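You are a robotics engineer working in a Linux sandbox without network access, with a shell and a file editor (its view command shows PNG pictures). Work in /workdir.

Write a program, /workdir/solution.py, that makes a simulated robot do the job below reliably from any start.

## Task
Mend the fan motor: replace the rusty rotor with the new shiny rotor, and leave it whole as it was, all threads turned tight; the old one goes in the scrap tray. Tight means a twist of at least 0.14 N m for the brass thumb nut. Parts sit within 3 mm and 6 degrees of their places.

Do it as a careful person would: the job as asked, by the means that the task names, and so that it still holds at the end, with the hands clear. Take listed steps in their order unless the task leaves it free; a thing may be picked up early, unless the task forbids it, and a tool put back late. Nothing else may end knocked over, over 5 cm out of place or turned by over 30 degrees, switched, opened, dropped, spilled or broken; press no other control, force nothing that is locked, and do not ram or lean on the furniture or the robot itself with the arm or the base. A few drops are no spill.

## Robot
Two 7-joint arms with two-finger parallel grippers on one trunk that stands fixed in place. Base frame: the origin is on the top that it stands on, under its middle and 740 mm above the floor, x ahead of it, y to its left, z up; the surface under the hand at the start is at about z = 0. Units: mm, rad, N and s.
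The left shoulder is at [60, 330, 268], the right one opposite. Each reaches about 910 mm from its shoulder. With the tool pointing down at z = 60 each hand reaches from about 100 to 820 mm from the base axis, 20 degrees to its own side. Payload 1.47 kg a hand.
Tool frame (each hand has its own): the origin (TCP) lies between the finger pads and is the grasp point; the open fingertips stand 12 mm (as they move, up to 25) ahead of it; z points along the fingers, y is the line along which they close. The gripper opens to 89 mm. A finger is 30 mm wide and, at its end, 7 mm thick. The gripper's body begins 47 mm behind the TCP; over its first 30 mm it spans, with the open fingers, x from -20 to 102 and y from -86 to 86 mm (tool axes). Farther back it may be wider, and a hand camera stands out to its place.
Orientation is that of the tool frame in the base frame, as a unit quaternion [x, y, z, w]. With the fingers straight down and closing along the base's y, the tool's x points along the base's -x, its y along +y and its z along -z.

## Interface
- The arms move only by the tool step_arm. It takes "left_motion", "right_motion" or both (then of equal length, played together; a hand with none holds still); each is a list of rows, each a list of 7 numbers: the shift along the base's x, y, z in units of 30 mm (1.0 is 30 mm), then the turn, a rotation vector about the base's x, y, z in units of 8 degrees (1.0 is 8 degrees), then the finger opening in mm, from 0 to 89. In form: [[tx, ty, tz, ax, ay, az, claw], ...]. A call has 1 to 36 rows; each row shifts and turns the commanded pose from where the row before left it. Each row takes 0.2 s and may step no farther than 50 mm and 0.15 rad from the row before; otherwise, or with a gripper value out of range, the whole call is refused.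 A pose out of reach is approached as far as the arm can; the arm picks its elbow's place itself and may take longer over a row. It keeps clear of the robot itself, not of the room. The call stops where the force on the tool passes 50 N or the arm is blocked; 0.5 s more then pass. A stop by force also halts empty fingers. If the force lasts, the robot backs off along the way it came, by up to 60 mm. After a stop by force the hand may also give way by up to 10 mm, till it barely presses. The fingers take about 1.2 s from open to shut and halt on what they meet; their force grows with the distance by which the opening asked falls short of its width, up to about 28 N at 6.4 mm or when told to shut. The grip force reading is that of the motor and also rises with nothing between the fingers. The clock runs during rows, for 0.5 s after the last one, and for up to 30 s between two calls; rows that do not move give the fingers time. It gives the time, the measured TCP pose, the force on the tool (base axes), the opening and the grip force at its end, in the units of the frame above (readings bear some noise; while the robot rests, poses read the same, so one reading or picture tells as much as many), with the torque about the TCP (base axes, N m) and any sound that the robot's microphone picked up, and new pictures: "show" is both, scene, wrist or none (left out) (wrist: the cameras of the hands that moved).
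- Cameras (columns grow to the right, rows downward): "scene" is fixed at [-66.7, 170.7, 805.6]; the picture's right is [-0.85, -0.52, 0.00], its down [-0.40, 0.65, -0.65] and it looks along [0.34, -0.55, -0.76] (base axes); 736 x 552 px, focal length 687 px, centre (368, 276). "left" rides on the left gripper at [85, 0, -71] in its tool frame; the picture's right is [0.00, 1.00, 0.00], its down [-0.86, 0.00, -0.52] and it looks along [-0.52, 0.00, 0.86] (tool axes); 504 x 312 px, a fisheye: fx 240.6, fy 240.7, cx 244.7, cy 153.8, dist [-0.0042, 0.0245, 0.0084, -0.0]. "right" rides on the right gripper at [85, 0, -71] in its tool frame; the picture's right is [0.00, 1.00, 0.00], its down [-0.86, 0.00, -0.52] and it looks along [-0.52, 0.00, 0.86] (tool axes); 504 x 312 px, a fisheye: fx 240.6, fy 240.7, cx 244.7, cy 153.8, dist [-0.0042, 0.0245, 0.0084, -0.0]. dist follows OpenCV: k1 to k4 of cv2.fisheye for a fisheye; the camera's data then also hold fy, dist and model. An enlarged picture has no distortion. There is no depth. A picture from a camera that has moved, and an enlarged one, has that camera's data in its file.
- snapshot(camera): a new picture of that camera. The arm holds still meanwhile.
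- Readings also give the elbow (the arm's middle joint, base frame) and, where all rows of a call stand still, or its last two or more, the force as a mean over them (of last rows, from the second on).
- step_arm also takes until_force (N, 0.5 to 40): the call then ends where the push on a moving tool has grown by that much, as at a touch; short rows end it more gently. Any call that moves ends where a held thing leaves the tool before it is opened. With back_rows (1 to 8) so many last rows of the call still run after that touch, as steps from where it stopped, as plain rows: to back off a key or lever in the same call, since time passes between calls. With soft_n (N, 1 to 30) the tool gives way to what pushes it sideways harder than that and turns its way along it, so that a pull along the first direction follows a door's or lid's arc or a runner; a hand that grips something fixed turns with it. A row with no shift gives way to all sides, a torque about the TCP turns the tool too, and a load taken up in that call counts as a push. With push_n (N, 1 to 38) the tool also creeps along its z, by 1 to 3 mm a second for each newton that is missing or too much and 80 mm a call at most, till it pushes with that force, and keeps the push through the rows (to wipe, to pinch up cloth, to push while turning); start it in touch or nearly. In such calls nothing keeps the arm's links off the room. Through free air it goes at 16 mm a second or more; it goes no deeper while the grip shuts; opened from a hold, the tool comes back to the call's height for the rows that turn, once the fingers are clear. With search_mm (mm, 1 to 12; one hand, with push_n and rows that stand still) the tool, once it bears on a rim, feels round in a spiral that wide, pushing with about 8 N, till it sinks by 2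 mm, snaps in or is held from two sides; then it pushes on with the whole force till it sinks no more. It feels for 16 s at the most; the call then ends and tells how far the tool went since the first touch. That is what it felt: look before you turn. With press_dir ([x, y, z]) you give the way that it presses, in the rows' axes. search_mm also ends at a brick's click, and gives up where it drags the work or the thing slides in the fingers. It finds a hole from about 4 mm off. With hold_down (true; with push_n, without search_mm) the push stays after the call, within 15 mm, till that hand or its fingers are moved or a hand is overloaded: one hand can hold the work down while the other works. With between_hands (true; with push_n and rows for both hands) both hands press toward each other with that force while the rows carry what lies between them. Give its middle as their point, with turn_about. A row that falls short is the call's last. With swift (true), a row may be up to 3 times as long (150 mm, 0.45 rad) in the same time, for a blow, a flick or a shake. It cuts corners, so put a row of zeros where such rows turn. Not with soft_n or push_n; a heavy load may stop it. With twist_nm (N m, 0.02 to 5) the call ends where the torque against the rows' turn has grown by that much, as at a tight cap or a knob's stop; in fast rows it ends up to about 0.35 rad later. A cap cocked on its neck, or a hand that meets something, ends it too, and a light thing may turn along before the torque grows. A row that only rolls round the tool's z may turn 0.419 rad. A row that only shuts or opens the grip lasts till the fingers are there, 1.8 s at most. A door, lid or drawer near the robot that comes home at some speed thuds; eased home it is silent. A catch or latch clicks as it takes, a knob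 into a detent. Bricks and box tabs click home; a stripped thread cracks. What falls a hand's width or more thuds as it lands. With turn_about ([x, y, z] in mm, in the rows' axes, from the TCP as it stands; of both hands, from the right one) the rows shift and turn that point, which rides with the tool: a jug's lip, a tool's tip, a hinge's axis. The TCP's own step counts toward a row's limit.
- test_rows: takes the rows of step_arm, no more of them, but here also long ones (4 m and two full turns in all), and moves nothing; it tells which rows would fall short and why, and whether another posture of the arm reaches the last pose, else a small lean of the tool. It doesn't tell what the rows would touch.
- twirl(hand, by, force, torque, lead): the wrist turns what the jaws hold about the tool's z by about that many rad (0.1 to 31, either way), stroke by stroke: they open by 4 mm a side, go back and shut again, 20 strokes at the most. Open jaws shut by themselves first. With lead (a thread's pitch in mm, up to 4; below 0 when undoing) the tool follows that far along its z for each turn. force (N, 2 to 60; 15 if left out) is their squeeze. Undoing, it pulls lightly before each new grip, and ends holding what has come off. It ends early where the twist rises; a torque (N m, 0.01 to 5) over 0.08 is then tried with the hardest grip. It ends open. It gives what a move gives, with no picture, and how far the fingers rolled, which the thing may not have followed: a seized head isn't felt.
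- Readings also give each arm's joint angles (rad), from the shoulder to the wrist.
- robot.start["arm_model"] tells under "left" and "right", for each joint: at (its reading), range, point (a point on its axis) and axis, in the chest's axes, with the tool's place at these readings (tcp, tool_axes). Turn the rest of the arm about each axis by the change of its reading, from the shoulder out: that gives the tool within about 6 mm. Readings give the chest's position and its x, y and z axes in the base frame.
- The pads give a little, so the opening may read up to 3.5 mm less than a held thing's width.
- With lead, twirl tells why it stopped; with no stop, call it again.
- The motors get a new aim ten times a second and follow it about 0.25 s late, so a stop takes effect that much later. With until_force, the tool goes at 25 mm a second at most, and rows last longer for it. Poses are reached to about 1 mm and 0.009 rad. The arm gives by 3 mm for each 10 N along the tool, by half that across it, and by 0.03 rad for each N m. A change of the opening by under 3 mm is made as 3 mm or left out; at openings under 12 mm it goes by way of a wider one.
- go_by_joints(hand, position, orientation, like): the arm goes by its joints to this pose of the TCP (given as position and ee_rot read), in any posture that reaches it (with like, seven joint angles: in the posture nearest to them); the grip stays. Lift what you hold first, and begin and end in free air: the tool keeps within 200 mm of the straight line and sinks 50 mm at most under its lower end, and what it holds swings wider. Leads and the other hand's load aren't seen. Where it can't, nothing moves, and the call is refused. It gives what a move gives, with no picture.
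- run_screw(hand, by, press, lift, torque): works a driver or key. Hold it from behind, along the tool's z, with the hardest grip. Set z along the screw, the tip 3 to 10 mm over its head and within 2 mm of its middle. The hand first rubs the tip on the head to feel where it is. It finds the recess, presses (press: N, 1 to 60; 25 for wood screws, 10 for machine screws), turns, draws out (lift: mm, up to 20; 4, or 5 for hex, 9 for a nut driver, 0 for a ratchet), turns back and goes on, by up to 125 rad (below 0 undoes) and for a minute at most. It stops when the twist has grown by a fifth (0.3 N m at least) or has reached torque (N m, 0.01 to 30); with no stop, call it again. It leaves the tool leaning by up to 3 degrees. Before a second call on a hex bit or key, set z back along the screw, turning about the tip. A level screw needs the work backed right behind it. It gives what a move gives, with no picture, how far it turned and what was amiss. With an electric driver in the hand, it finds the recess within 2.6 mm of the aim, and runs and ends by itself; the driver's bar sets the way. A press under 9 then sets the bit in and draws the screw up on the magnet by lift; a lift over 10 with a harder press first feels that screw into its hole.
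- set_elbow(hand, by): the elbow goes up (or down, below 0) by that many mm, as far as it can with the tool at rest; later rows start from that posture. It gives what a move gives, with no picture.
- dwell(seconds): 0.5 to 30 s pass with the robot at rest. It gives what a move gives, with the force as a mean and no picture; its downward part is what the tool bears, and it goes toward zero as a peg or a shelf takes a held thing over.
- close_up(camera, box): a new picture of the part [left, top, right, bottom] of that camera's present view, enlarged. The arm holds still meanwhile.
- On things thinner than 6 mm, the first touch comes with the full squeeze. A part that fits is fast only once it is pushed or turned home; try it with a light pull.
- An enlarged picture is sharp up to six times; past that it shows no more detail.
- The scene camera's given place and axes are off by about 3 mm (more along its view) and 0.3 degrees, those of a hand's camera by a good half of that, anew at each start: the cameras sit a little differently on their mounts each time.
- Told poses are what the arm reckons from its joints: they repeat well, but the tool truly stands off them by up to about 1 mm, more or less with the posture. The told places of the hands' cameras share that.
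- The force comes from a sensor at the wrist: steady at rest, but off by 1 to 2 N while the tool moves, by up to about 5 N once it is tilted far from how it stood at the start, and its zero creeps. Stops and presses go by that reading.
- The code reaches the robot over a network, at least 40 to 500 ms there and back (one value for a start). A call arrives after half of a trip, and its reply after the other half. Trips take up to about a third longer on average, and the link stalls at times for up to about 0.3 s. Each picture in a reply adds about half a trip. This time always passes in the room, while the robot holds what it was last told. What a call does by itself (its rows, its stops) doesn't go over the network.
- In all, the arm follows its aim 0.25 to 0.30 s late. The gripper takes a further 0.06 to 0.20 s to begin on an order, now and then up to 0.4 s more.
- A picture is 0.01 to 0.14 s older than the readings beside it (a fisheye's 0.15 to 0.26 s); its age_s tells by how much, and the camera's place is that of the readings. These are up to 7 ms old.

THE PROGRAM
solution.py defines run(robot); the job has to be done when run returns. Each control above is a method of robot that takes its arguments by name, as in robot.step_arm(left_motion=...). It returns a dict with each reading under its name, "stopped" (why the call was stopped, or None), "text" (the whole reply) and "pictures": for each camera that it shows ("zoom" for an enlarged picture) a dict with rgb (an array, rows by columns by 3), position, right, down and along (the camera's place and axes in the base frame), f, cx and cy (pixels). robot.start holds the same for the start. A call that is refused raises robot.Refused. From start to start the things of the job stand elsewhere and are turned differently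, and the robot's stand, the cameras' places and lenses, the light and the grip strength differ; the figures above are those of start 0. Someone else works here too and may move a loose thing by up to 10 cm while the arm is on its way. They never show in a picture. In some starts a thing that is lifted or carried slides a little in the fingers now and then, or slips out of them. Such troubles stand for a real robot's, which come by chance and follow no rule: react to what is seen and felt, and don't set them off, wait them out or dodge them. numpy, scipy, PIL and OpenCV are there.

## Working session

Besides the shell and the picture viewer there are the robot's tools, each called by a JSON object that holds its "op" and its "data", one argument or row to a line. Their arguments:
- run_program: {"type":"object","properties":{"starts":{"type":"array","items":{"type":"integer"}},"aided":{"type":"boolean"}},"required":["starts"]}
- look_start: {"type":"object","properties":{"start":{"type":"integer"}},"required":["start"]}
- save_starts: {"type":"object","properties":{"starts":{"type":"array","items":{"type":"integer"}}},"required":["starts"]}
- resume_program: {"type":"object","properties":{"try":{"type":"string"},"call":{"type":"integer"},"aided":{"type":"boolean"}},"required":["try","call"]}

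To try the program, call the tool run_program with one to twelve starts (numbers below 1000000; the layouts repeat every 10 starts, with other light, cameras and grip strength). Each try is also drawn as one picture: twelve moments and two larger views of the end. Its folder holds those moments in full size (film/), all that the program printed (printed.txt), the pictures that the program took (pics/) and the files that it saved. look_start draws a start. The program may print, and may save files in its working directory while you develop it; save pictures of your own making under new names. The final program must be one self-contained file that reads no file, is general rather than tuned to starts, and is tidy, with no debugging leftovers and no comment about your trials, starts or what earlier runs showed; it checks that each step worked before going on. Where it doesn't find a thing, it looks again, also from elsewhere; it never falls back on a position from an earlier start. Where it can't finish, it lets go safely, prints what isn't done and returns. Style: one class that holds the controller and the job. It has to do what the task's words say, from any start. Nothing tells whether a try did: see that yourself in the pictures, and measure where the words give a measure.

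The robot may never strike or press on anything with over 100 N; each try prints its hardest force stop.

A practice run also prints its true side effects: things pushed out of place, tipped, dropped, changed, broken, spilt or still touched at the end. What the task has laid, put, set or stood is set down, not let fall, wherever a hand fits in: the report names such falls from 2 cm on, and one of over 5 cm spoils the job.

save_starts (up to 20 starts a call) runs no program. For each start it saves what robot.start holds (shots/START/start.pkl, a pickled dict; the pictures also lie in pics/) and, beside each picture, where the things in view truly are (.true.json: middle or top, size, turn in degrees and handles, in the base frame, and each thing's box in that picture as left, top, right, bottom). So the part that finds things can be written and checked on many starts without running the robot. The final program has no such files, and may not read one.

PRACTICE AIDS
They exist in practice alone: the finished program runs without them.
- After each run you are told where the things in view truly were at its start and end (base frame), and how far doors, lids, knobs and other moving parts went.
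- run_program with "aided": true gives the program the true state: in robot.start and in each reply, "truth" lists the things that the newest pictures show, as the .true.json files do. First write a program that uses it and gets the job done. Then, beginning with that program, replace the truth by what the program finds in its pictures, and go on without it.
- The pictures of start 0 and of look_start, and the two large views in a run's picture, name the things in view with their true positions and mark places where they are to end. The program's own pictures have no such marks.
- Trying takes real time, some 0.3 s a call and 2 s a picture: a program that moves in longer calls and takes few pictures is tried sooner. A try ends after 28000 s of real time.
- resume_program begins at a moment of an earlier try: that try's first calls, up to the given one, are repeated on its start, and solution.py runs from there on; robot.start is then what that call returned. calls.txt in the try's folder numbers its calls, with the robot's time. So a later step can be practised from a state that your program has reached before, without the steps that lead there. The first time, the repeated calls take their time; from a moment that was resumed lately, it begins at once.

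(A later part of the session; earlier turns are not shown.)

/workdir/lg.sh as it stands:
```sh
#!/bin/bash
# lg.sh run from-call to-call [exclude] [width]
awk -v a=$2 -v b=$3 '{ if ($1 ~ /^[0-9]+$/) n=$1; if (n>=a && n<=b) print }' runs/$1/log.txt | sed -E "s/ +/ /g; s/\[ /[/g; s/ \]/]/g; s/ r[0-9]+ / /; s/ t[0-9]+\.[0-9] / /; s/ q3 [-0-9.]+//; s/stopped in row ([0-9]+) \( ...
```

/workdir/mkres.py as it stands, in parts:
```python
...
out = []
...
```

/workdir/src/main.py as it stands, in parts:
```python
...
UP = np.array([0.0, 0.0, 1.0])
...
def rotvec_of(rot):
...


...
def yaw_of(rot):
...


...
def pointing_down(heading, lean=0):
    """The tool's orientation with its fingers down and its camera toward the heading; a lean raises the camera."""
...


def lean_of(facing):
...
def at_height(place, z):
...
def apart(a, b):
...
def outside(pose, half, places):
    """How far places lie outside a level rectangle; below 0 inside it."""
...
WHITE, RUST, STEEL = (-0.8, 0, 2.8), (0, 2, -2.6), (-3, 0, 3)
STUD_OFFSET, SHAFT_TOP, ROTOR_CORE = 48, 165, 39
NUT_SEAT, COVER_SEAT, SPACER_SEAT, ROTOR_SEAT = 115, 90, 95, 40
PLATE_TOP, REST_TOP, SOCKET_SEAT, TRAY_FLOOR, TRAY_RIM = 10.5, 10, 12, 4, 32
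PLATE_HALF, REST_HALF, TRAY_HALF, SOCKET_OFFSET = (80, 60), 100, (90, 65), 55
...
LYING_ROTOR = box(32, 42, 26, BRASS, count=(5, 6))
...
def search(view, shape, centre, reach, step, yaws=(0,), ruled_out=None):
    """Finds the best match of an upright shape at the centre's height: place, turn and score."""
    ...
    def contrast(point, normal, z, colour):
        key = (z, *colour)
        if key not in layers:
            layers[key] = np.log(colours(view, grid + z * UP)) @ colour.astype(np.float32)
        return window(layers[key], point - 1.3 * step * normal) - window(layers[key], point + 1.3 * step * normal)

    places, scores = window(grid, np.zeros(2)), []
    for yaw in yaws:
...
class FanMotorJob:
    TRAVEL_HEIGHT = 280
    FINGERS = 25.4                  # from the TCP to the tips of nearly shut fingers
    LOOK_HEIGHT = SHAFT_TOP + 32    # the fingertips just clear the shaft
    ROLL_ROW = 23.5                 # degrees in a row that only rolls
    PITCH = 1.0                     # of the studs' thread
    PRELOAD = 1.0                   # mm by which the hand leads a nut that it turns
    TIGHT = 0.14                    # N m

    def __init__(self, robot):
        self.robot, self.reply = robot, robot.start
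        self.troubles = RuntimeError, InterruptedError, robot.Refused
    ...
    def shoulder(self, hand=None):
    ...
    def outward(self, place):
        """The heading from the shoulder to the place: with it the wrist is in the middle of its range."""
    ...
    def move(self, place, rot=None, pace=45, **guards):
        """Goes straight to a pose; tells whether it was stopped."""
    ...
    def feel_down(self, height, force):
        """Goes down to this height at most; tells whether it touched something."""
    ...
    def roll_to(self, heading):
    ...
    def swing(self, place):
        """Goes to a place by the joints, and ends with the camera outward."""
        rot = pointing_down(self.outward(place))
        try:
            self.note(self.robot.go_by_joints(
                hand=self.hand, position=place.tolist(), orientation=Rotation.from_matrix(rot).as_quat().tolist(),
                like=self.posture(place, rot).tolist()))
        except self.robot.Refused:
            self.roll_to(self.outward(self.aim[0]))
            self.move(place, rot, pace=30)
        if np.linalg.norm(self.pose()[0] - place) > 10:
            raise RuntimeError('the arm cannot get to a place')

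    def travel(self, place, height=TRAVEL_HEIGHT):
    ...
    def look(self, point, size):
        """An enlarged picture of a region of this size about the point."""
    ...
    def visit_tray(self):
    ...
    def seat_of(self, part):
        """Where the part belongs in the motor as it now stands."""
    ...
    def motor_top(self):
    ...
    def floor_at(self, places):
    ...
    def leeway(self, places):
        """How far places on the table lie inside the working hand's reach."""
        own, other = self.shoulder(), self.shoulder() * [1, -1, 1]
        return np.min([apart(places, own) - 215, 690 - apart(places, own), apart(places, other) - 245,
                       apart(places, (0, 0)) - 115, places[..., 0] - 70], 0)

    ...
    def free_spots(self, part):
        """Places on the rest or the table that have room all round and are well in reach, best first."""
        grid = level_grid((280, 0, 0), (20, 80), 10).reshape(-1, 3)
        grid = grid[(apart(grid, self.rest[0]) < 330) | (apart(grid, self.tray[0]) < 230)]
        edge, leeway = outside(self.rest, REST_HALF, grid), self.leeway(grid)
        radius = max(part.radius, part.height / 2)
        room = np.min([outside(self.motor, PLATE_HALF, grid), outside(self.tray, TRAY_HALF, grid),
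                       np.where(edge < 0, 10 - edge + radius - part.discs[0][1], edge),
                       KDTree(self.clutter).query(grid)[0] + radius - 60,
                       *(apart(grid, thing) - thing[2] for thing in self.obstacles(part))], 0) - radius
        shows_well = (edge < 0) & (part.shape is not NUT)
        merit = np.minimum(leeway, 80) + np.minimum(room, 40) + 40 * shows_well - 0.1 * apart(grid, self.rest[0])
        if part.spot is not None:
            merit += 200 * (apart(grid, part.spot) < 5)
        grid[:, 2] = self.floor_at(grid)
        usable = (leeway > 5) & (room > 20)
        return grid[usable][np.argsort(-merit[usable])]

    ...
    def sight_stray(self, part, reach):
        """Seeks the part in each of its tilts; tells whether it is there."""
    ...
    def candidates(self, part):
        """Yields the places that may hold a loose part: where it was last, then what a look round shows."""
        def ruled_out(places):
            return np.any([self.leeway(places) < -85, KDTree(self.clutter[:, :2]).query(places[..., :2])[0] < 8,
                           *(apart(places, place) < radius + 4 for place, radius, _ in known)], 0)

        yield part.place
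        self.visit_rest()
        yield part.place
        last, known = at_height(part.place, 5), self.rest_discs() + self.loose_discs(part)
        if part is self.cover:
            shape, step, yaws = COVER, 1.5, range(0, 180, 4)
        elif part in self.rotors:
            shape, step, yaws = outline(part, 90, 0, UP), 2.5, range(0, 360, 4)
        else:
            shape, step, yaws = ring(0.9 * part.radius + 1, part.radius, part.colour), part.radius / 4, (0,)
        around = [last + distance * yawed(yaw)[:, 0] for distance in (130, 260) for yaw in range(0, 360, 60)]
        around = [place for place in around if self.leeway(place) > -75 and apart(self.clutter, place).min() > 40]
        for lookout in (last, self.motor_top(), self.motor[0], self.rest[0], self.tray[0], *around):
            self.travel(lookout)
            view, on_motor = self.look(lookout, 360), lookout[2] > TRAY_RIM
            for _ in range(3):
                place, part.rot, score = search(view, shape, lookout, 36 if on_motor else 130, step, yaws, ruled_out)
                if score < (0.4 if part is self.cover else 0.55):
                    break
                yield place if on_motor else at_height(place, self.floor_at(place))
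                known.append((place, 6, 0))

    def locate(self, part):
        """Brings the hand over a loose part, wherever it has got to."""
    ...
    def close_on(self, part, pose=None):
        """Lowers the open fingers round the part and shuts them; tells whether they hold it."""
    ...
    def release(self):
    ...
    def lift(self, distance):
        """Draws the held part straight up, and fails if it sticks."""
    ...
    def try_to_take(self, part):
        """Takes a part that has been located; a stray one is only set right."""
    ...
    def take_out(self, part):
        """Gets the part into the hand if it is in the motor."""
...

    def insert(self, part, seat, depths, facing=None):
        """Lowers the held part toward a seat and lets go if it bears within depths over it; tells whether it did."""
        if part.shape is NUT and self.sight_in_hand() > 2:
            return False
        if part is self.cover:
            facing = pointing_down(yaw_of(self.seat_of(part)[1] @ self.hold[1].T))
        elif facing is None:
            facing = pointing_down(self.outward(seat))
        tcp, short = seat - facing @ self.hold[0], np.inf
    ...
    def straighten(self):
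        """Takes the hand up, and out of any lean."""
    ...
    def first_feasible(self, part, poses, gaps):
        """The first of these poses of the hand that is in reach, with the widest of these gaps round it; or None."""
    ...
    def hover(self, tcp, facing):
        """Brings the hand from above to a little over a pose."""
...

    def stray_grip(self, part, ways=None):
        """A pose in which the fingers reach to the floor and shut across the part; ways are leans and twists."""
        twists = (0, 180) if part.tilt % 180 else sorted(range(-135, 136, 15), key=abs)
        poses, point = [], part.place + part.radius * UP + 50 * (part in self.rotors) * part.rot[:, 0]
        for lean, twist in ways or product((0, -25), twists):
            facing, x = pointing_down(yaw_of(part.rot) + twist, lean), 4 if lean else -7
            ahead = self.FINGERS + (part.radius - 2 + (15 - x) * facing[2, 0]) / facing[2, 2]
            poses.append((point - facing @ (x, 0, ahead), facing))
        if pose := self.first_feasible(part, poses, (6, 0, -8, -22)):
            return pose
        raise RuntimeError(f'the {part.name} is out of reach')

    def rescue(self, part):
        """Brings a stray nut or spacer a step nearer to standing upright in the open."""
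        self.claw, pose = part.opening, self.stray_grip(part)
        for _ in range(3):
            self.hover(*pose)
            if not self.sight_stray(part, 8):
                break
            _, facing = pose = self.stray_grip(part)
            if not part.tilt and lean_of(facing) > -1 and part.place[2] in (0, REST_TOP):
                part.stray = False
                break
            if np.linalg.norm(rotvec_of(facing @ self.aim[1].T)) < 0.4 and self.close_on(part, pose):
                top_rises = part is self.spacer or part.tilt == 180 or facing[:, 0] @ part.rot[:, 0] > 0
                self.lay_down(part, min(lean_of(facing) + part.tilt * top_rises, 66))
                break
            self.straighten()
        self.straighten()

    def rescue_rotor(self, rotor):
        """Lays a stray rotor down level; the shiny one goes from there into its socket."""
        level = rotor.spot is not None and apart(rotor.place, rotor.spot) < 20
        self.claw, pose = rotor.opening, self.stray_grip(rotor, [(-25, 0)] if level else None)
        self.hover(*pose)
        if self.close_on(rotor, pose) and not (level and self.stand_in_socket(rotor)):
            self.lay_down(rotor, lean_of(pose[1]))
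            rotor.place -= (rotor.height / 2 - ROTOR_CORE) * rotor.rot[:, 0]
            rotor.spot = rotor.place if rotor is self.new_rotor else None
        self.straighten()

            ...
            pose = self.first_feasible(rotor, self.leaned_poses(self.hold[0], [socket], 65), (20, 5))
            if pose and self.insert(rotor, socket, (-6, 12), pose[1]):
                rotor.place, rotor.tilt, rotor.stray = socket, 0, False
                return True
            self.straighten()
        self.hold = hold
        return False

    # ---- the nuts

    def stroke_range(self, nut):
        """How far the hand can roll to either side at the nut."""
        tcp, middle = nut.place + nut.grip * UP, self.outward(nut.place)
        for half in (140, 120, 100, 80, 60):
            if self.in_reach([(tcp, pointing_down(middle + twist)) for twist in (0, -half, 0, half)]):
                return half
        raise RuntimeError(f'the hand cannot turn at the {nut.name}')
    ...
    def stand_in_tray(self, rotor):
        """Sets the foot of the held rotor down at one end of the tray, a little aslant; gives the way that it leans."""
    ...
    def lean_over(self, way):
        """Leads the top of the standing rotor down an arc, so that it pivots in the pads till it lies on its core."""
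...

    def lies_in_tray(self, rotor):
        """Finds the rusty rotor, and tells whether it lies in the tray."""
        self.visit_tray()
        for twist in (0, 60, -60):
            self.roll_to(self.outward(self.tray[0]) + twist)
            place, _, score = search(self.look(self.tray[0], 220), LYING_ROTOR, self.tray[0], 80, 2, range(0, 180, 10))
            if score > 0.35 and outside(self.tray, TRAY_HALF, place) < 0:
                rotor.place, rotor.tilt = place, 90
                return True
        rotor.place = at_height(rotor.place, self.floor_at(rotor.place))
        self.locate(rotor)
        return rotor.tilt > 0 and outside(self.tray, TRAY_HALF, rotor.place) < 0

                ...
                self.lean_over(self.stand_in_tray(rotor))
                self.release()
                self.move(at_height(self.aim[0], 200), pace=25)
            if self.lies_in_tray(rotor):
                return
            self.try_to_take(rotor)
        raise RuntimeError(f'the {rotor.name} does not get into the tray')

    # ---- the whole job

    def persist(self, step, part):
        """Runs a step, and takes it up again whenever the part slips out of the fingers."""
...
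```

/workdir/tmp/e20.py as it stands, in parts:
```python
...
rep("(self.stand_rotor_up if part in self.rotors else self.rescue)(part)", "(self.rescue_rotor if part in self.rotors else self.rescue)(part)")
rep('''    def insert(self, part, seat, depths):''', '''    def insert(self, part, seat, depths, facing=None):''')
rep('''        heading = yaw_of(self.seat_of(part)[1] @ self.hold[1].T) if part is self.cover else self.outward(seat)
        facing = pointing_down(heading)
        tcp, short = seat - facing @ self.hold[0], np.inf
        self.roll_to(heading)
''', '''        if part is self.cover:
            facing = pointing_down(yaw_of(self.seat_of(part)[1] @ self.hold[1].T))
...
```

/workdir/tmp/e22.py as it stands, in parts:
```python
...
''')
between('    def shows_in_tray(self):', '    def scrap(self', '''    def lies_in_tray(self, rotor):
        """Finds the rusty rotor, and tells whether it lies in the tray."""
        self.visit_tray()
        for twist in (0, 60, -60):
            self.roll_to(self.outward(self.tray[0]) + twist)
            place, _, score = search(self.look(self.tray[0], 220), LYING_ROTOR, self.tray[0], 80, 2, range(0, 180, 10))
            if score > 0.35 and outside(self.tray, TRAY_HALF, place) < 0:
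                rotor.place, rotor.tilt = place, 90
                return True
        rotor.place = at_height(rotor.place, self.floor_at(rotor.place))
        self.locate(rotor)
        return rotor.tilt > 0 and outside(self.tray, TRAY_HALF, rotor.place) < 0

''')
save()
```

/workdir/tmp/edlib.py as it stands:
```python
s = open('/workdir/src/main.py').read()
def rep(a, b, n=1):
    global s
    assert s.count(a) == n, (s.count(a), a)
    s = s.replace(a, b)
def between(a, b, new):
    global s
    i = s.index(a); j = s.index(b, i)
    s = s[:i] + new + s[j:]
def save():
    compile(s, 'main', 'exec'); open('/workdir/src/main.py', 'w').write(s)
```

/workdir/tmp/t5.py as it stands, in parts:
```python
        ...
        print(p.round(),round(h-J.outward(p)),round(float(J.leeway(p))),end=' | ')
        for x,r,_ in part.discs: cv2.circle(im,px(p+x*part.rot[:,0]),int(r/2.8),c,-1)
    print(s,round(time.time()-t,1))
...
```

```bash
cd /workdir && X='test|fit|close_up|== sight|-> search|-> sight|== stray|== hover|== locate|go_b|step[0-9]+ .* 2[78][0-9]\.'; ./lg.sh 024_start70 236 285 "$X" 150 | head -40; echo; echo =====41; ./lg.sh 025_start41 210 330 "$X" 150 | grep -v ' T shiny.*,2[0-9][0-9],' | head -70;  echo; echo =====79; ./lg.sh 026_start79 140 215 "$X" 150 | grep -v ' T shiny.*,2[0-9][0-9],' | tail -52
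```

```text
 236 step2 [271.6 -87.1 127.2] yaw154.2/tilt0.2 F [-0.2 0.6 -0.3] T [-0.08 -0.04 0.] op 25.9 0.0 uf4 
 237 step2 [271.7 -87. 127.] yaw154.2/tilt0.3 F [0.1 1.2 -0.4] T [0. -0.07 0.] op 7.7 28.2 
 T shiny rotor (272,-87,75,-88,1)
 -> close_on => True
 238 step1 [271.6 -87.1 152.2] yaw154.2/tilt0.2 F [-0.3 0.3 -3.2] T [-0.05 -0.03 0.] op 7.7 27.6 uf9 
 T shiny rotor (272,-88,99,-88,0)
 T nylon spacer (139,-111,18,-38,0)
 T cover (180,-31,31,-40,0)
 T shiny rotor (272,-88,228,-88,0)
 T shiny rotor (260,-170,227,157,0)
 T shiny rotor (268,-164,228,156,12)
 242 step6 [260.1 -170.8 150.1] yaw38.7/tilt11.8 F [-1.2 0.7 -3.1] T [-0.15 -0.14 -0.01] op 7.7 28.3 
 T shiny rotor (268,-165,99,156,11)
#### DROP shiny rotor
== recover shiny rotor
 243 step2 [260.1 -170.7 150.3] yaw38.7/tilt11.8 F [-1. 0.9 -0.1] T [-0.14 -0.14 -0.01] op 25.9 0.0 
 T shiny rotor (178,-183,22,-36,90)
 T shiny rotor (208,-205,22,144,90)
== put_on shiny rotor
== pick_up shiny rotor
 -> best ([256.28 -172.71 0.] yaw0.0 0.36 90 278.51) {90: 0.36}
== visit_rest
 -> best ([252.45 -155.5 0.] yaw0.0 0.34 90 220.91) {90: 0.34}
 -> best ([269.51 -273.45 10.5] yaw0.0 0.56 90 266.78) {90: 0.56}
 -> best ([221.43 -189.62 0.] yaw0.0 0.66 90 237.66) {90: 0.66}
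 -> best ([267.6 -269.34 10.5] yaw0.0 0.60 90 271.08) {90: 0.6}
== choose_heading shiny rotor [222.31 -282.31 91.] 15
== choose_heading shiny rotor [222.31 -282.31 91.] 6
 -> choose_heading => 16.37
 279 step2 [222.3 -282.4 197.7] yaw16.6/tilt0.3 F [-0.5 0.4 -0.7] T [-0.06 -0.06 0.01] op 25.9 0.1 
 280 step2 [221.8 -282.4 255.5] yaw16.4/tilt0.4 F [-0.3 0.4 -0.8] T [-0.06 -0.04 -0.01] op 25.9 0.0 uf5 
== close_on shiny rotor
 283 step1 [224.9 -282.5 256.4] yaw16.4/tilt0.4 F [-0.5 0.3 -0.7] T [-0.05 -0.07 0.] op 25.9 0.0 
 284 step2 [225.5 -282.4 206.4] yaw16.4/tilt0.4 F [-0.2 0.7 -0.5] T [-0.11 -0.03 0.01] op 25.9 0.1 uf4 
 285 step2 [225.5 -282.4 206.4] yaw16.4/tilt0.4 F [-0.4 0.8 -0.8] T [-0.12 -0.05 0.01] op 0.0 21.7 

=====41
 210 step2 [203.2 101.8 127.3] yaw87.1 F [0.2 -0.2 -0.2] T [0.04 0.04 0.01] op 7.6 27.6 
 -> close_on => True
 211 step1 [203.7 101.6 152.5] yaw87.1 F [0.2 0. -3.1] T [0.02 0.02 0.] op 7.6 28.0 uf9 
 T shiny rotor (204,101,100,-85,0)
 216 step6 [250.9 19.8 149.2] yaw121.3/tilt11.7 F [0.4 -0.4 -3.3] T [0.03 0.04 0.02] op 7.6 27.6 
 T shiny rotor (246,28,98,-50,12)
#### DROP shiny rotor
== recover shiny rotor
 217 step2 [250.9 19.8 149.4] yaw121.3/tilt11.7 F [0.3 -0.5 0.1] T [0.07 0.04 0.01] op 26.0 0.0 
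 T shiny rotor (310,-37,22,-173,90)
 T fan motor leaflet (423,-18,133,-80,0)
== put_on shiny rotor
== pick_up shiny rotor
 -> best ([248.99 -1.24 0.] yaw0.0 0.44 90 269.38) {90: 0.44}
== visit_rest
 -> best ([248.99 2.59 0.] yaw0.0 0.45 90 269.38) {90: 0.45}
 -> best ([305.9 -16.52 0.] yaw0.0 0.89 90 276.23) {90: 0.89}
== rescue_rotor shiny rotor
 -> stray_grip => ([312.08 -73.19 27.4] yaw-83.8)
 242 step5 [312.1 -72.9 72.7] yaw-83.7/tilt0.3 F [0. -0.2 0.1] T [0.04 -0.01 0.01] op 26.0 0.1 uf8 
== close_on shiny rotor ([312.08 -73.19 27.4] yaw-83.8)
 243 step1 [312.2 -72.8 72.9] yaw-83.7/tilt0.3 F [0.1 -0.3 -0.3] T [0.05 0. 0.01] op 26.0 0.1 
 244 step1 [313.1 -73.4 35.5] yaw-83.7/tilt0.2 F [0.3 -0.1 -0.5] T [0.01 0.03 0.01] op 26.0 0.0 uf4 TOUCH1
 T fan motor leaflet (424,-18,133,-80,0)
 245 step2 [312.2 -72.6 35.8] yaw-83.5/tilt0.2 F [0. 0. -0.4] T [0.04 0.02 0.02] op 7.6 28.0 
 T shiny rotor (308,-37,22,-174,90)
 -> close_on => True
== lay_down shiny rotor 0.00
 246 step1 [312.4 -72.6 61.7] yaw-83.5/tilt0.1 F [0.3 -0.4 -3.3] T [-0.1 0.02 0.] op 7.6 28.5 uf9 
 T shiny rotor (309,-38,48,-174,90)
 253 step5 [161.4 -560.8 80.6] yaw16.2/tilt0.2 F [0.5 -0.5 -3.] T [0.13 -0.08 0.01] op 7.6 27.4 uf8 
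 T shiny rotor (127,-571,67,-74,90)
 254 step14 [162.5 -560.1 35.4] yaw16.2/tilt0.2 F [0.2 -0.3 -3.2] T [0.1 -0.13 0.01] op 7.6 27.7 uf2.5 TOUCH13
 T shiny rotor (128,-570,22,-74,90)
== release
 255 step2 [161.7 -561.1 35.5] yaw16.2/tilt0.2 F [0.1 -0.1 -0.1] T [0.02 0. 0.01] op 25.6 0.2 
 T shiny rotor (129,-572,22,-73,90)
 -> best ([105.49 -578.37 0.] yaw0.0 0.94 90 16.89) {90: 0.94}
== rescue_rotor shiny rotor
 -> stray_grip => ([153.29 -563.86 31.36] yaw16.9/tilt25.0)
 266 step5 [153.2 -564.2 77.1] yaw17.1/tilt24.9 F [-0.3 -0.4 -0.2] T [0.06 -0.03 0.] op 25.6 0.1 uf8 
== close_on shiny rotor ([153.29 -563.86 31.36] yaw16.9/tilt25.0)
 267 step1 [153.2 -564.2 77.] yaw17.0/tilt24.9 F [-0.2 -0.4 -0.2] T [0.06 -0.02 0.] op 25.6 0.1 
 268 step1 [153.5 -564.7 31.7] yaw17.0/tilt25.3 F [-0.3 -0.3 -0.2] T [0.04 -0.03 0.] op 25.6 0.2 uf4 
 269 step2 [153.4 -564.6 31.8] yaw17.0/tilt25.3 F [-0.5 -0.3 0.1] T [0.09 -0.05 -0.01] op 7.6 27.3 
 -> close_on => True
== stand_in_socket shiny rotor
 270 step1 [153.3 -564. 57.1] yaw17.0/tilt25.1 F [-0.2 -0.6 -3.3] T [0.12 -0.13 -0.02] op 7.6 27.5 uf9 
 T shiny rotor (129,-572,47,-73,90)
== visit_rest
 -> stand_in_socket => False
== lay_down shiny rotor -25.00
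 282 step1 [143.2 150.7 305.4] yaw80.2/tilt0.1 F [0.1 -0.1 -3.] T [0.13 -0.02 0.01] op 7.6 27.6 uf9 
 283 step1 [143.2 150.8 305.3] yaw80.2/tilt0.1 F [0. -0.2 -3.2] T [0.14 -0.02 0.] op 7.6 28.0 
 295 step5 [152.7 -582.8 77.5] yaw-28.8/tilt25.1 F [0.6 -0.2 -3.6] T [0. 0.01 0.02] op 7.6 28.4 uf8 
 T shiny rotor (130,-570,67,-119,90)
 296 step14 [152.6 -583.1 31.6] yaw-28.8/tilt25.1 F [0.6 -0.7 -3.] T [0.05 -0.01 -0.01] op 7.6 27.4 uf2.5 TOUCH14
 T shiny rotor (130,-571,22,-119,90)
== release
 297 step2 [152.6 -583.1 31.5] yaw-28.8/tilt25.1 F [0.6 -0.7 -0.3] T [0.1 0.1 -0.01] op 26.0 0.2 
 -> best ([109.43 -558.64 0.] yaw0.0 0.83 90 -29.80) {90: 0.83}
== rescue_rotor shiny rotor
 -> stray_grip => ([152.78 -583.46 31.36] yaw-29.8/tilt25.0)
 308 step5 [152.2 -583.3 76.5] yaw-29.8/tilt25.2 F [0.3 -0.7 -0.1] T [0.1 0.03 -0.01] op 26.0 0.1 uf8 
== close_on shiny rotor ([152.78 -583.46 31.36] yaw-29.8/tilt25.0)
 309 step1 [152.3 -583.3 76.7] yaw-29.8/tilt25.2 F [0.4 -0.6 -0.3] T [0.09 0.07 -0.01] op 26.0 0.1 
 310 step1 [152.1 -583.1 31.8] yaw-29.8/tilt25.2 F [0.6 -0.7 -0.4] T [0.11 0.1 0.] op 26.0 0.0 uf4 
 311 step2 [152.1 -583. 31.9] yaw-29.8/tilt25.2 F [0.8 -1.1 -0.5] T [0.12 0.1 0.01] op 7.6 27.9 
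 T shiny rotor (130,-571,22,-120,90)
 -> close_on => True

=====79
 T rusty rotor (201,-169,67,-126,1)
 T rusty rotor (201,-170,67,-126,0)
== scrap rusty rotor
== take_out rusty rotor
== lies_in_tray rusty rotor
== visit_tray
 -> lies_in_tray => True
== pick_up shiny rotor
== choose_heading shiny rotor [277.58 246.82 12.] 15
== choose_heading shiny rotor [277.58 246.82 12.] 6
 -> choose_heading => -65.92
 155 step2 [277.7 247.1 197.7] yaw-65.9/tilt0.3 F [0. -0.1 -0.1] T [0.02 -0.02 0.01] op 25.9 0.1 
 156 step1 [277.8 247. 177.5] yaw-65.9/tilt0.4 F [0. 0.1 0.] T [-0.01 -0.02 0.] op 25.9 0.0 uf5 
== close_on shiny rotor
 159 step1 [277.7 245.8 177.5] yaw-66.0/tilt0.4 F [0. 0.4 0.] T [-0.06 -0.03 0.] op 25.9 0.0 
 160 step2 [277.2 246.5 127.1] yaw-65.9/tilt0.4 F [0.1 0.2 0.1] T [-0.03 -0.03 0.] op 25.9 0.1 uf4 
 161 step2 [277.1 246.4 127.1] yaw-66.0/tilt0.4 F [-0.2 0.1 0.1] T [-0.04 -0.01 0.] op 7.7 27.3 
 -> close_on => True
 162 step1 [277.2 246.3 152.5] yaw-66.0/tilt0.4 F [0. 0.2 -3.1] T [-0.02 -0.03 0.01] op 7.7 28.0 uf9 
 167 step6 [259.4 160. 150.1] yaw-0.6/tilt11.8 F [0.4 0. -2.7] T [0. 0.05 0.01] op 7.7 27.6 
 T shiny rotor (270,161,98,-27,12)
#### DROP shiny rotor
== recover shiny rotor
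 168 step2 [259.8 160.1 150.4] yaw-0.5/tilt11.8 F [0.1 0.2 -0.1] T [-0.03 -0.01 0.] op 25.9 0.1 
 T shiny rotor (196,166,22,-93,90)
== put_on shiny rotor
== pick_up shiny rotor
 -> best ([242.19 181.04 0.] yaw0.0 0.43 90 193.15) {90: 0.43}
== visit_rest
 -> best ([238.36 175.3 0.] yaw0.0 0.44 90 189.95) {90: 0.44}
 T nylon spacer (219,600,8,10,0)
 -> best ([216.9 164.41 0.] yaw0.0 0.94 90 177.13) {90: 0.94}
== rescue_rotor shiny rotor
 -> stray_grip => ([159.97 167.27 27.4] yaw177.1)
 193 step5 [159.5 167.8 72.2] yaw177.1/tilt0.6 F [0.1 0. -0.3] T [-0.01 -0.02 -0.01] op 25.9 0.3 uf8 
== close_on shiny rotor ([159.97 167.27 27.4] yaw177.1)
 194 step1 [159.7 167.6 72.5] yaw177.1/tilt0.4 F [0. -0.1 -0.3] T [0.01 -0.03 -0.01] op 25.9 0.0 
 195 step1 [160. 167.2 27.] yaw177.1/tilt0.5 F [-0.2 0.2 -0.2] T [-0.03 -0.04 0.] op 25.9 0.0 uf4 
 196 step2 [160.1 167.1 27.1] yaw177.1/tilt0.5 F [-0.3 0.1 -0.1] T [-0.03 -0.05 -0.02] op 7.0 27.4 
 -> close_on => True
== lay_down shiny rotor 0.00
 197 step1 [160. 167.9 53.3] yaw177.1/tilt0.4 F [0. 0.1 -2.9] T [0.01 0.14 -0.01] op 7.0 27.5 uf9 
 T shiny rotor (196,166,48,-93,90)
 208 step5 [305.6 -247. 71.8] yaw175.6/tilt0.5 F [0.1 0.1 -3.] T [0.01 0.14 -0.01] op 7.0 28.2 uf8 
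 T shiny rotor (343,-249,67,-96,91)
 209 step14 [305.7 -247.4 26.5] yaw175.6/tilt0.5 F [-0.3 0.1 -2.2] T [0.02 0.1 0.] op 7.0 27.8 uf2.5 TOUCH13
 T shiny rotor (342,-249,22,-96,91)
== release
 210 step2 [305.7 -247.4 26.6] yaw175.6/tilt0.5 F [0. 0.2 -0.2] T [-0.03 -0.02 -0.01] op 25.6 0.1 
 T shiny rotor (343,-249,22,-95,90)
 T shiny rotor (342,-259,22,-100,90)
== let_go
```

```bash
cd /workdir && ./lg.sh 024_start70 250 279 'test|fit|== sight|-> sight|== stray|== hover|== locate|step' 130; cat mont.py | head -20
```

```text
 250 go_b [216.1 -33.3 279.6] yaw62.3/tilt0.2 F [-0.4 0.5 -0.2] T [-0.09 -0.05 0.] op 25.9 0.0 
 252 close_up [143, 0, 343, 201]
 253 go_b [260.5 -170.2 280.2] yaw38.6/tilt0.1 F [-0.3 0.5 -0.2] T [-0.08 -0.03 0.01] op 25.9 0.0 
 255 close_up [201, 49, 285, 133]
 -> search arr40 [260.1 -170.8 0.] 12 => ([262.5 -169.2 0.] yaw0.0 0.13)
 256 close_up [154, 0, 332, 178]
 -> best ([252.45 -155.5 0.] yaw0.0 0.34 90 220.91) {90: 0.34}
 257 go_b [260.5 -170.3 280.3] yaw38.6/tilt0.1 F [-0.3 0.7 -0.1] T [-0.1 -0.03 0.02] op 25.9 0.0 
 259 close_up [122, 0, 365, 243]
 -> search arr48 [260.1 -170.8 5.] 130 => ([267.6 -265.8 5.] yaw-92.0 0.60)
 260 go_b [267.7 -265.6 280.6] yaw17.1/tilt0.4 F [-0.8 0.3 -0.5] T [-0.04 -0.1 0.] op 25.9 0.1 
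 262 close_up [203, 51, 287, 135]
 -> search arr40 [267.6 -265.8 10.5] 12 => ([260.4 -260.2 10.5] yaw-92.0 0.32)
 263 close_up [153, 0, 336, 183]
 -> best ([269.51 -273.45 10.5] yaw0.0 0.56 90 266.78) {90: 0.56}
 -> search arr48 [260.1 -170.8 5.] 130 => ([217.6 -185.8 5.] yaw-132.0 0.59)
 264 go_b [217.7 -185.3 280.3] yaw42.5/tilt0.1 F [-0.3 -0.1 -0.3] T [0.02 -0.04 0.] op 25.9 0.1 
 266 close_up [202, 49, 286, 133]
 -> search arr40 [217.6 -185.8 0.] 12 => ([227.2 -178.6 0.] yaw-132.0 0.31)
 267 close_up [155, 0, 333, 178]
 -> best ([221.43 -189.62 0.] yaw0.0 0.66 90 237.66) {90: 0.66}
 -> search arr48 [260.1 -170.8 5.] 130 => ([267.6 -248.3 5.] yaw-92.0 0.57)
 268 go_b [268.2 -248.4 280.1] yaw21.6 F [-0.6 0.1 -0.4] T [-0.03 -0.08 0.01] op 25.9 0.0 
 270 close_up [201, 51, 285, 135]
 -> search arr40 [267.6 -248.3 10.5] 12 => ([260.4 -257.1 10.5] yaw-92.0 0.30)
 271 close_up [151, 0, 335, 184]
 -> best ([267.6 -269.34 10.5] yaw0.0 0.60 90 271.08) {90: 0.6}
 272 go_b [207.1 -288.1 280.6] yaw15.9/tilt0.4 F [-0.4 0.4 -0.3] T [-0.06 -0.05 0.01] op 25.9 0.0 
 274 close_up [87, 0, 399, 312]
 -> search arr48 [206.87 -288.49 91.] 36 => ([211.87 -285.99 91.] yaw176.0 0.58)
 275 go_b [212.2 -285.1 280.] yaw16.0/tilt0.2 F [-0.3 0.6 -0.4] T [-0.1 -0.04 0.01] op 25.9 0.1 
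 277 close_up [197, 71, 291, 165]
 -> search arr40 [211.87 -285.99 91.] 12 => ([222.27 -282.79 91.] yaw176.0 0.67)
== choose_heading shiny rotor [222.31 -282.31 91.] 15
== choose_heading shiny rotor [222.31 -282.31 91.] 6
 -> choose_heading => 16.37
import sys
from PIL import Image
out=sys.argv[1]; cols=int(sys.argv[2]); sc=float(sys.argv[3]); fs=sys.argv[4:]
ims=[Image.open(f).convert('RGB') for f in fs]
ims=[i.resize((int(i.width*sc),int(i.height*sc)),Image.LANCZOS) if sc!=1 else i for i in ims]
w=max(i.width for i in ims);h=max(i.height for i in ims)
W=Image.new('RGB',(w*cols,h*((len(ims)+cols-1)//cols)))
for k,i in enumerate(ims): W.paste(i,(w*(k%cols),h*(k//cols)))
W.save(out)
```

```bash
cd /workdir && python mont.py tmp/m.png 4 0.7 $(python zp.py 024_start70 259 267 271 277)
```

```text
(no output)
```

View /workdir/tmp/m.png

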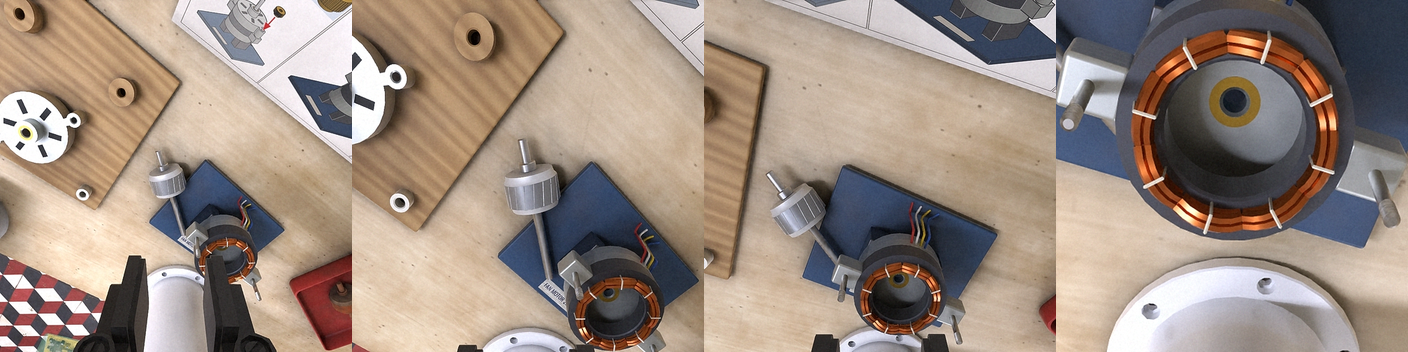

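```bash
cd /workdir/tmp && cat > e23.py <<'E'
from edlib import *
rep('''@ colour.astype(np.float32)
''', '''@ colour.astype(np.float32)
            if key[1:] == STEEL:    # grey stands out against blue as it does against wood
                layers[key] = np.minimum(layers[key], 1 - layers[key])
''')
rep('''        if np.linalg.norm(self.pose()[0] - place) > 10:
            raise RuntimeError('the arm cannot get to a place')
''', '')
rep('''        """Goes to a place by the joints, and ends with the camera outward."""
        rot = pointing_down(self.outward(place))
''', '''        """Goes by the joints to a place, or as near as the arm is long, and ends with the camera outward."""
        rot = pointing_down(self.outward(place))
        place = place - rot[:, 0] * max(apart(place, self.shoulder()) - self.ARM_LENGTH, 0)
''')
rep("690 - apart(places, own)", "self.ARM_LENGTH - apart(places, own)")
rep('''        return np.min([apart(places, own) - 215, self.ARM_LENGTH - apart(places, own), apart(places, other) - 245,
                       apart(places, (0, 0)) - 115, places[..., 0] - 70], 0)''', '''        return np.min([apart(places, own) - 215, self.ARM_LENGTH - apart(places, own), apart(places, other) - 245,
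                       apart(places, (0, 0)) - 115, places[..., 0] - 70], 0)''')
rep('''    TRAVEL_HEIGHT = 280
''', '''    TRAVEL_HEIGHT = 280
    ARM_LENGTH = 620                # how far out the hand gets at that height
''')
rep("radius = max(part.radius, part.height / 2)", "radius = max(part.radius, part.height / 2 * bool(part.tilt))")
# insert back to plain
rep('''    def insert(self, part, seat, depths, facing=None):''', '''    def insert(self, part, seat, depths):''')
rep('''        if part is self.cover:
            facing = pointing_down(yaw_of(self.seat_of(part)[1] @ self.hold[1].T))
        elif facing is None:
            facing = pointing_down(self.outward(seat))
        tcp, short = seat - facing @ self.hold[0], np.inf
        self.roll_to(yaw_of(facing))
''', '''        heading = yaw_of(self.seat_of(part)[1] @ self.hold[1].T) if part is self.cover else self.outward(seat)
        facing = pointing_down(heading)
        tcp, short = seat - facing @ self.hold[0], np.inf
        self.roll_to(heading)
''')
rep('''        for lookout in (last, self.motor_top(), self.motor[0], self.rest[0], self.tray[0], *around):
''', '''        perches = [self.motor_top()] if part.bore else []
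        for lookout in (last, *perches, self.motor[0], self.rest[0], self.tray[0], *around):
''')
between('    def stray_grip(self', '    # ---- the nuts', '''    def stray_grip(self, part, ways=None):
        """A pose in which the fingers reach the floor and shut across the part, or None; ways are leans and twists."""
        twists = (0, 180) if part.tilt % 180 else sorted(range(-135, 136, 15), key=abs)
        poses, point = [], part.place + part.radius * UP + 50 * (part in self.rotors) * part.rot[:, 0]
        for lean, twist in ways or product((0, -25), twists):
            facing, x = pointing_down(yaw_of(part.rot) + twist, lean), 4 if lean else -7
            ahead = self.FINGERS + (part.radius - 2 + (15 - x) * facing[2, 0]) / facing[2, 2]
            poses.append((point - facing @ (x, 0, ahead), facing))
        return self.first_feasible(part, poses, (6, 0, -8, -22))

    def rescue(self, part):
        """Brings a stray nut or spacer a step nearer to standing upright in the open."""
        self.claw, pose = part.opening, self.stray_grip(part)
        for _ in range(3 if pose else 0):
            self.hover(*pose)
            if not (pose := self.sight_stray(part, 8) and self.stray_grip(part)):
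                break
            facing = pose[1]
            if not part.tilt and lean_of(facing) > -1 and part.place[2] in (0, REST_TOP):
                part.stray = False
                break
            if np.linalg.norm(rotvec_of(facing @ self.aim[1].T)) < 0.4 and self.close_on(part, pose):
                top_rises = part is self.spacer or part.tilt == 180 or facing[:, 0] @ part.rot[:, 0] > 0
                self.lay_down(part, min(lean_of(facing) + part.tilt * top_rises, 66))
                break
            self.straighten()
        self.straighten()

    def rescue_rotor(self, rotor):
        """Takes a stray rotor across its shaft and lays it down level; from there the shiny one is stood up."""
        level = rotor is self.new_rotor and rotor.spot is not None and apart(rotor.place, rotor.spot) < 20
        self.claw, pose = rotor.opening, level and self.stray_grip(rotor, [(-25, 0)])
        level, pose = bool(pose), pose or self.stray_grip(rotor)
        if not pose:
            return
        self.hover(*pose)
        if self.close_on(rotor, pose) and level:
            rotor.tilt, rotor.spot, rotor.stray = 0, None, False
            self.lay_down(rotor, 65, rotor.radius - ROTOR_CORE)
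        elif self.held:
            self.lay_down(rotor, lean_of(pose[1]), rotor.height / 2 - ROTOR_CORE)
            rotor.spot = rotor.place
        self.straighten()

    def lay_down(self, part, lean, along=0):
        """Lets the held part down with the hand leaned: the rusty rotor in the tray, any other on a free spot.

        The point that lies this far along the part from its thickest disc comes over the spot.
        """
        thickest = self.hold[0] + part.radius * self.hold[1][:, 2]
        point = thickest + along * self.hold[1][:, 0]
        self.lift(25)
        self.straighten()
        if part is self.old_rotor:
            self.visit_tray()
            plans = [(self.tray[0], yaw_of(self.tray[1]) + flip) for flip in (0, 180)]
        else:
            plans = [(spot, self.outward(spot) + side * twist) for spot in self.free_spots(part)[::5]
                     for twist in (90, 110, 70, 130, 50) for side in (1, -1)]
        poses = [(spot + part.radius * UP - pointing_down(heading, lean) @ point, pointing_down(heading, lean))
                 for spot, heading in plans]
        if not (pose := self.first_feasible(part, poses, (10, 0, -15))):
            raise RuntimeError(f'there is no room to lay the {part.name} down')
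        self.hover(*pose)
        self.feel_down(pose[0][2] - 10, 2.5)
        self.release()
        place = pose[0] + pose[1] @ thickest
        part.place = at_height(place, self.floor_at(place))

''')
between('    def lies_in_tray(self', '    # ---- the whole job', '''    def shows_in_tray(self):
        """Tells whether the rusty rotor is to be seen in the tray."""
        self.visit_tray()
        for twist in (0, 60, -60):
            self.roll_to(self.outward(self.tray[0]) + twist)
            place, _, score = search(self.look(self.tray[0], 220), LYING_ROTOR, self.tray[0], 80, 2, range(0, 180, 10))
            if score > 0.35 and outside(self.tray, TRAY_HALF, place) < 0:
                return True
        return False

    def scrap(self, rotor):
        """Lays the rotor in the tray, from the motor or from wherever it has fallen."""
        rotor.seat = self.new_rotor.seat = at_height(self.cover.seat[0], ROTOR_SEAT), np.eye(3)
        self.take_out(rotor)
        for attempt in range(8):
            if self.held:
                self.visit_tray()
                self.lean_over(self.stand_in_tray(rotor))
                self.release()
                self.move(at_height(self.aim[0], 200), pace=25)
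                rotor.spot = rotor.place = at_height(self.tray[0], TRAY_FLOOR)
            may_stay = rotor.spot is not None or attempt > 2
            if may_stay and self.shows_in_tray():
                break
            self.locate(rotor)
            if may_stay and outside(self.tray, TRAY_HALF, rotor.place) < 0:
                break
            self.try_to_take(rotor)
        else:
            raise RuntimeError(f'the {rotor.name} does not get into the tray')
        rotor.place, rotor.tilt = self.tray[0], 90

''')
save()
E
python e23.py && cd .. && sed -i 's/lies_in_tray/shows_in_tray try_to_take/' src/dev.py && awk 'length>120' src/main.py
sed -i 's/SimpleNamespace(start=S\[.start.\])/SimpleNamespace(start=S["start"],Refused=ValueError)/; s/for x,r,_ in part.discs/for x,r,_,_ in part.discs/' tmp/t5.py; python tmp/t5.py; python mkres.py tmp/x2.py 018_start70:140 018_start41:143 018_start79:130
```

```text
[270 100   0] 45 66 | [ 350 -610    0] 0 188 | [190 -30  10] 0 77 | [ 160 -110   10] 0 27 | 0 0.9
[ 380 -400    0] -60 113 | [ 380 -470    0] -45 134 | [ 280 -560    0] 0 103 | [ 370 -340    0] -60 95 | 1 0.7
[170  50  10] 45 56 | [ 400 -580    0] -30 198 | [170 -70  10] 0 67 | [200  20  10] 60 86 | 2 1.1
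[240 -20   0] 90 126 | [160   0   0] -60 45 | [ 360 -460    0] 0 112 | [200   0   0] 105 85 | 3 0.9
[210 670   0] 0 140 | [350 650   0] 0 188 | [270 580   0] 0 111 | [170 620   0] 0 95 | 4 0.6
[290  70   0] 135 102 | [ 390 -560    0] -15 187 | [150 -70  10] 0 51 | [170  40  10] -60 60 | 5 1.0
[320   0   0] 60 175 | [170  30  10] 15 58 | [140 -80  10] -120 46 | [200 -10  10] 75 85 | 6 0.7
[160  30  10] -75 48 | [ 360 -620    0] 0 202 | [160 -70  10] 0 60 | [ 260 -660    0] 0 171 | 8 1.3
[150 610   0] 0 79 | [260 630   0] 0 146 | [290 520   0] 0 83 | [210 590   0] 0 85 | 9 0.5
018_start70 (140, 'scrap', 'rusty rotor') call 140 264.8
018_start41 (143, 'scrap', 'rusty rotor') call 143 302.1
018_start79 (130, 'scrap', 'rusty rotor') call 130 281.9
```

{"op": "resume_program", "data": {
  "try": "018_start70",
  "call": 140,
  "aided": true
}}

```text
start 70: the program ran to its end; ended at 620 s after 262 calls; force stops 0; side effects: none; picture: runs/027_start70/film.png
truly, at the start (base frame, mm): fan motor body middle [207.0, -288.0, 63.0], turned -92.0 degrees; shiny rotor middle [272.0, -86.0, 75.0], turned -88.0 degrees; motor end cover middle [207.0, -288.0, 111.0], turned -92.0 degrees; brass thumb nut middle [209.0, -241.0, 122.0], turned -92.0 degrees; brass thumb nut middle [206.0, -336.0, 122.0], turned -92.0 degrees; rusty rotor middle [207.0, -288.0, 103.0], turned -92.0 degrees; scrap tray top [231.0, -563.0, 4.0], turned -109.0 degrees; scrap tray middle [231.0, -563.0, 16.0], turned -109.0 degrees; motor parts rest middle [215.0, -34.0, 15.0], turned -88.0 degrees; blue work t-shirt middle [464.0, 145.0, 43.0], its own corners (two of the hem, then the upper outer ends) [[587.0, 86.0, 2.0], [471.0, 148.0, 1.0], [486.0, 278.0, 1.0],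 [481.0, 35.0, 1.0]], the middle of its top edge [345.0, 170.0, 4.0], 14% lying open; fan motor leaflet middle [473.0, -287.0, 133.0], turned -84.0 degrees
truly, at the end (base frame, mm): fan motor body middle [207.0, -289.0, 63.0], turned -92.0 degrees; shiny rotor middle [201.0, -200.0, 22.0], turned 127.0 degrees; nylon spacer middle [140.0, -111.0, 18.0], turned -38.0 degrees; motor end cover middle [180.0, -30.0, 31.0], turned -39.0 degrees; brass thumb nut middle [350.0, -610.0, 8.0], turned 179.0 degrees; brass thumb nut middle [250.0, 100.0, 8.0], turned -87.0 degrees; rusty rotor middle [254.0, -368.0, 22.0], turned -175.0 degrees; scrap tray top [231.0, -563.0, 4.0], turned -109.0 degrees; motor parts rest middle [215.0, -33.0, 15.0], turned -88.0 degrees; fan motor leaflet middle [473.0, -287.0, 133.0], turned -84.0 degrees; blue work t-shirt middle [464.0, 145.0, 43.0], its own corners (two of the hem, then the upper outer ends) [[587.0, 86.0, 2.0], [471.0, 148.0, 1.0], [486.0, 278.0, 1.0], [481.0, 35.0, 1.0]], the middle of its top edge [345.0, 170.0, 4.0], 14% lying open
the rusty rotor does not get into the tray 310
the shiny rotor cannot be picked up 401
calls 402 t 619.7 real 555
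```

{"op": "resume_program", "data": {
  "try": "018_start79",
  "call": 130,
  "aided": true
}}

```text
start 79: the program ran to its end; ended at 588 s after 266 calls; force stops 0; side effects: fm rotor old was dropped, not set down; picture: runs/028_start79/film.png
truly, at the start (base frame, mm): fan motor body middle [226.0, 43.0, 63.0], turned -112.0 degrees; shiny rotor middle [277.0, 247.0, 75.0], turned -92.0 degrees; motor end cover middle [226.0, 43.0, 111.0], turned -112.0 degrees; brass thumb nut middle [245.0, 88.0, 122.0], turned -112.0 degrees; brass thumb nut middle [208.0, -1.0, 122.0], turned -112.0 degrees; rusty rotor middle [226.0, 43.0, 103.0], turned -112.0 degrees; scrap tray top [169.0, -186.0, 4.0], turned -90.0 degrees; fan motor leaflet middle [459.0, 43.0, 133.0], turned -99.0 degrees; motor parts rest middle [224.0, 305.0, 15.0], turned -92.0 degrees
truly, at the end (base frame, mm): fan motor body middle [226.0, 43.0, 63.0], turned -112.0 degrees; shiny rotor middle [294.0, 241.0, 50.0], turned 60.0 degrees; nylon spacer middle [219.0, 600.0, 8.0], turned 10.0 degrees; motor end cover middle [289.0, 520.0, 21.0], turned -13.0 degrees; brass thumb nut middle [271.0, 631.0, 8.0], turned -67.0 degrees; brass thumb nut middle [340.0, 600.0, 8.0], turned -60.0 degrees; rusty rotor middle [131.0, -119.0, 31.0], turned -128.0 degrees; scrap tray top [168.0, -185.0, 4.0], turned -90.0 degrees; fan motor leaflet middle [459.0, 43.0, 133.0], turned -99.0 degrees; motor parts rest middle [225.0, 304.0, 15.0], turned -92.0 degrees; blue work t-shirt middle [516.0, 434.0, 43.0], its own corners (two of the hem, then the upper outer ends) [[626.0, 354.0, 2.0], [522.0, 435.0, 1.0], [560.0, 561.0, 1.0], [513.0, 322.0, 1.0]], the middle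 of its top edge [403.0, 479.0, 4.0], 14% lying open
the rusty rotor is not to be seen 306
there is no room to lay the shiny rotor down 357
calls 371 t 588.0 real 575
```

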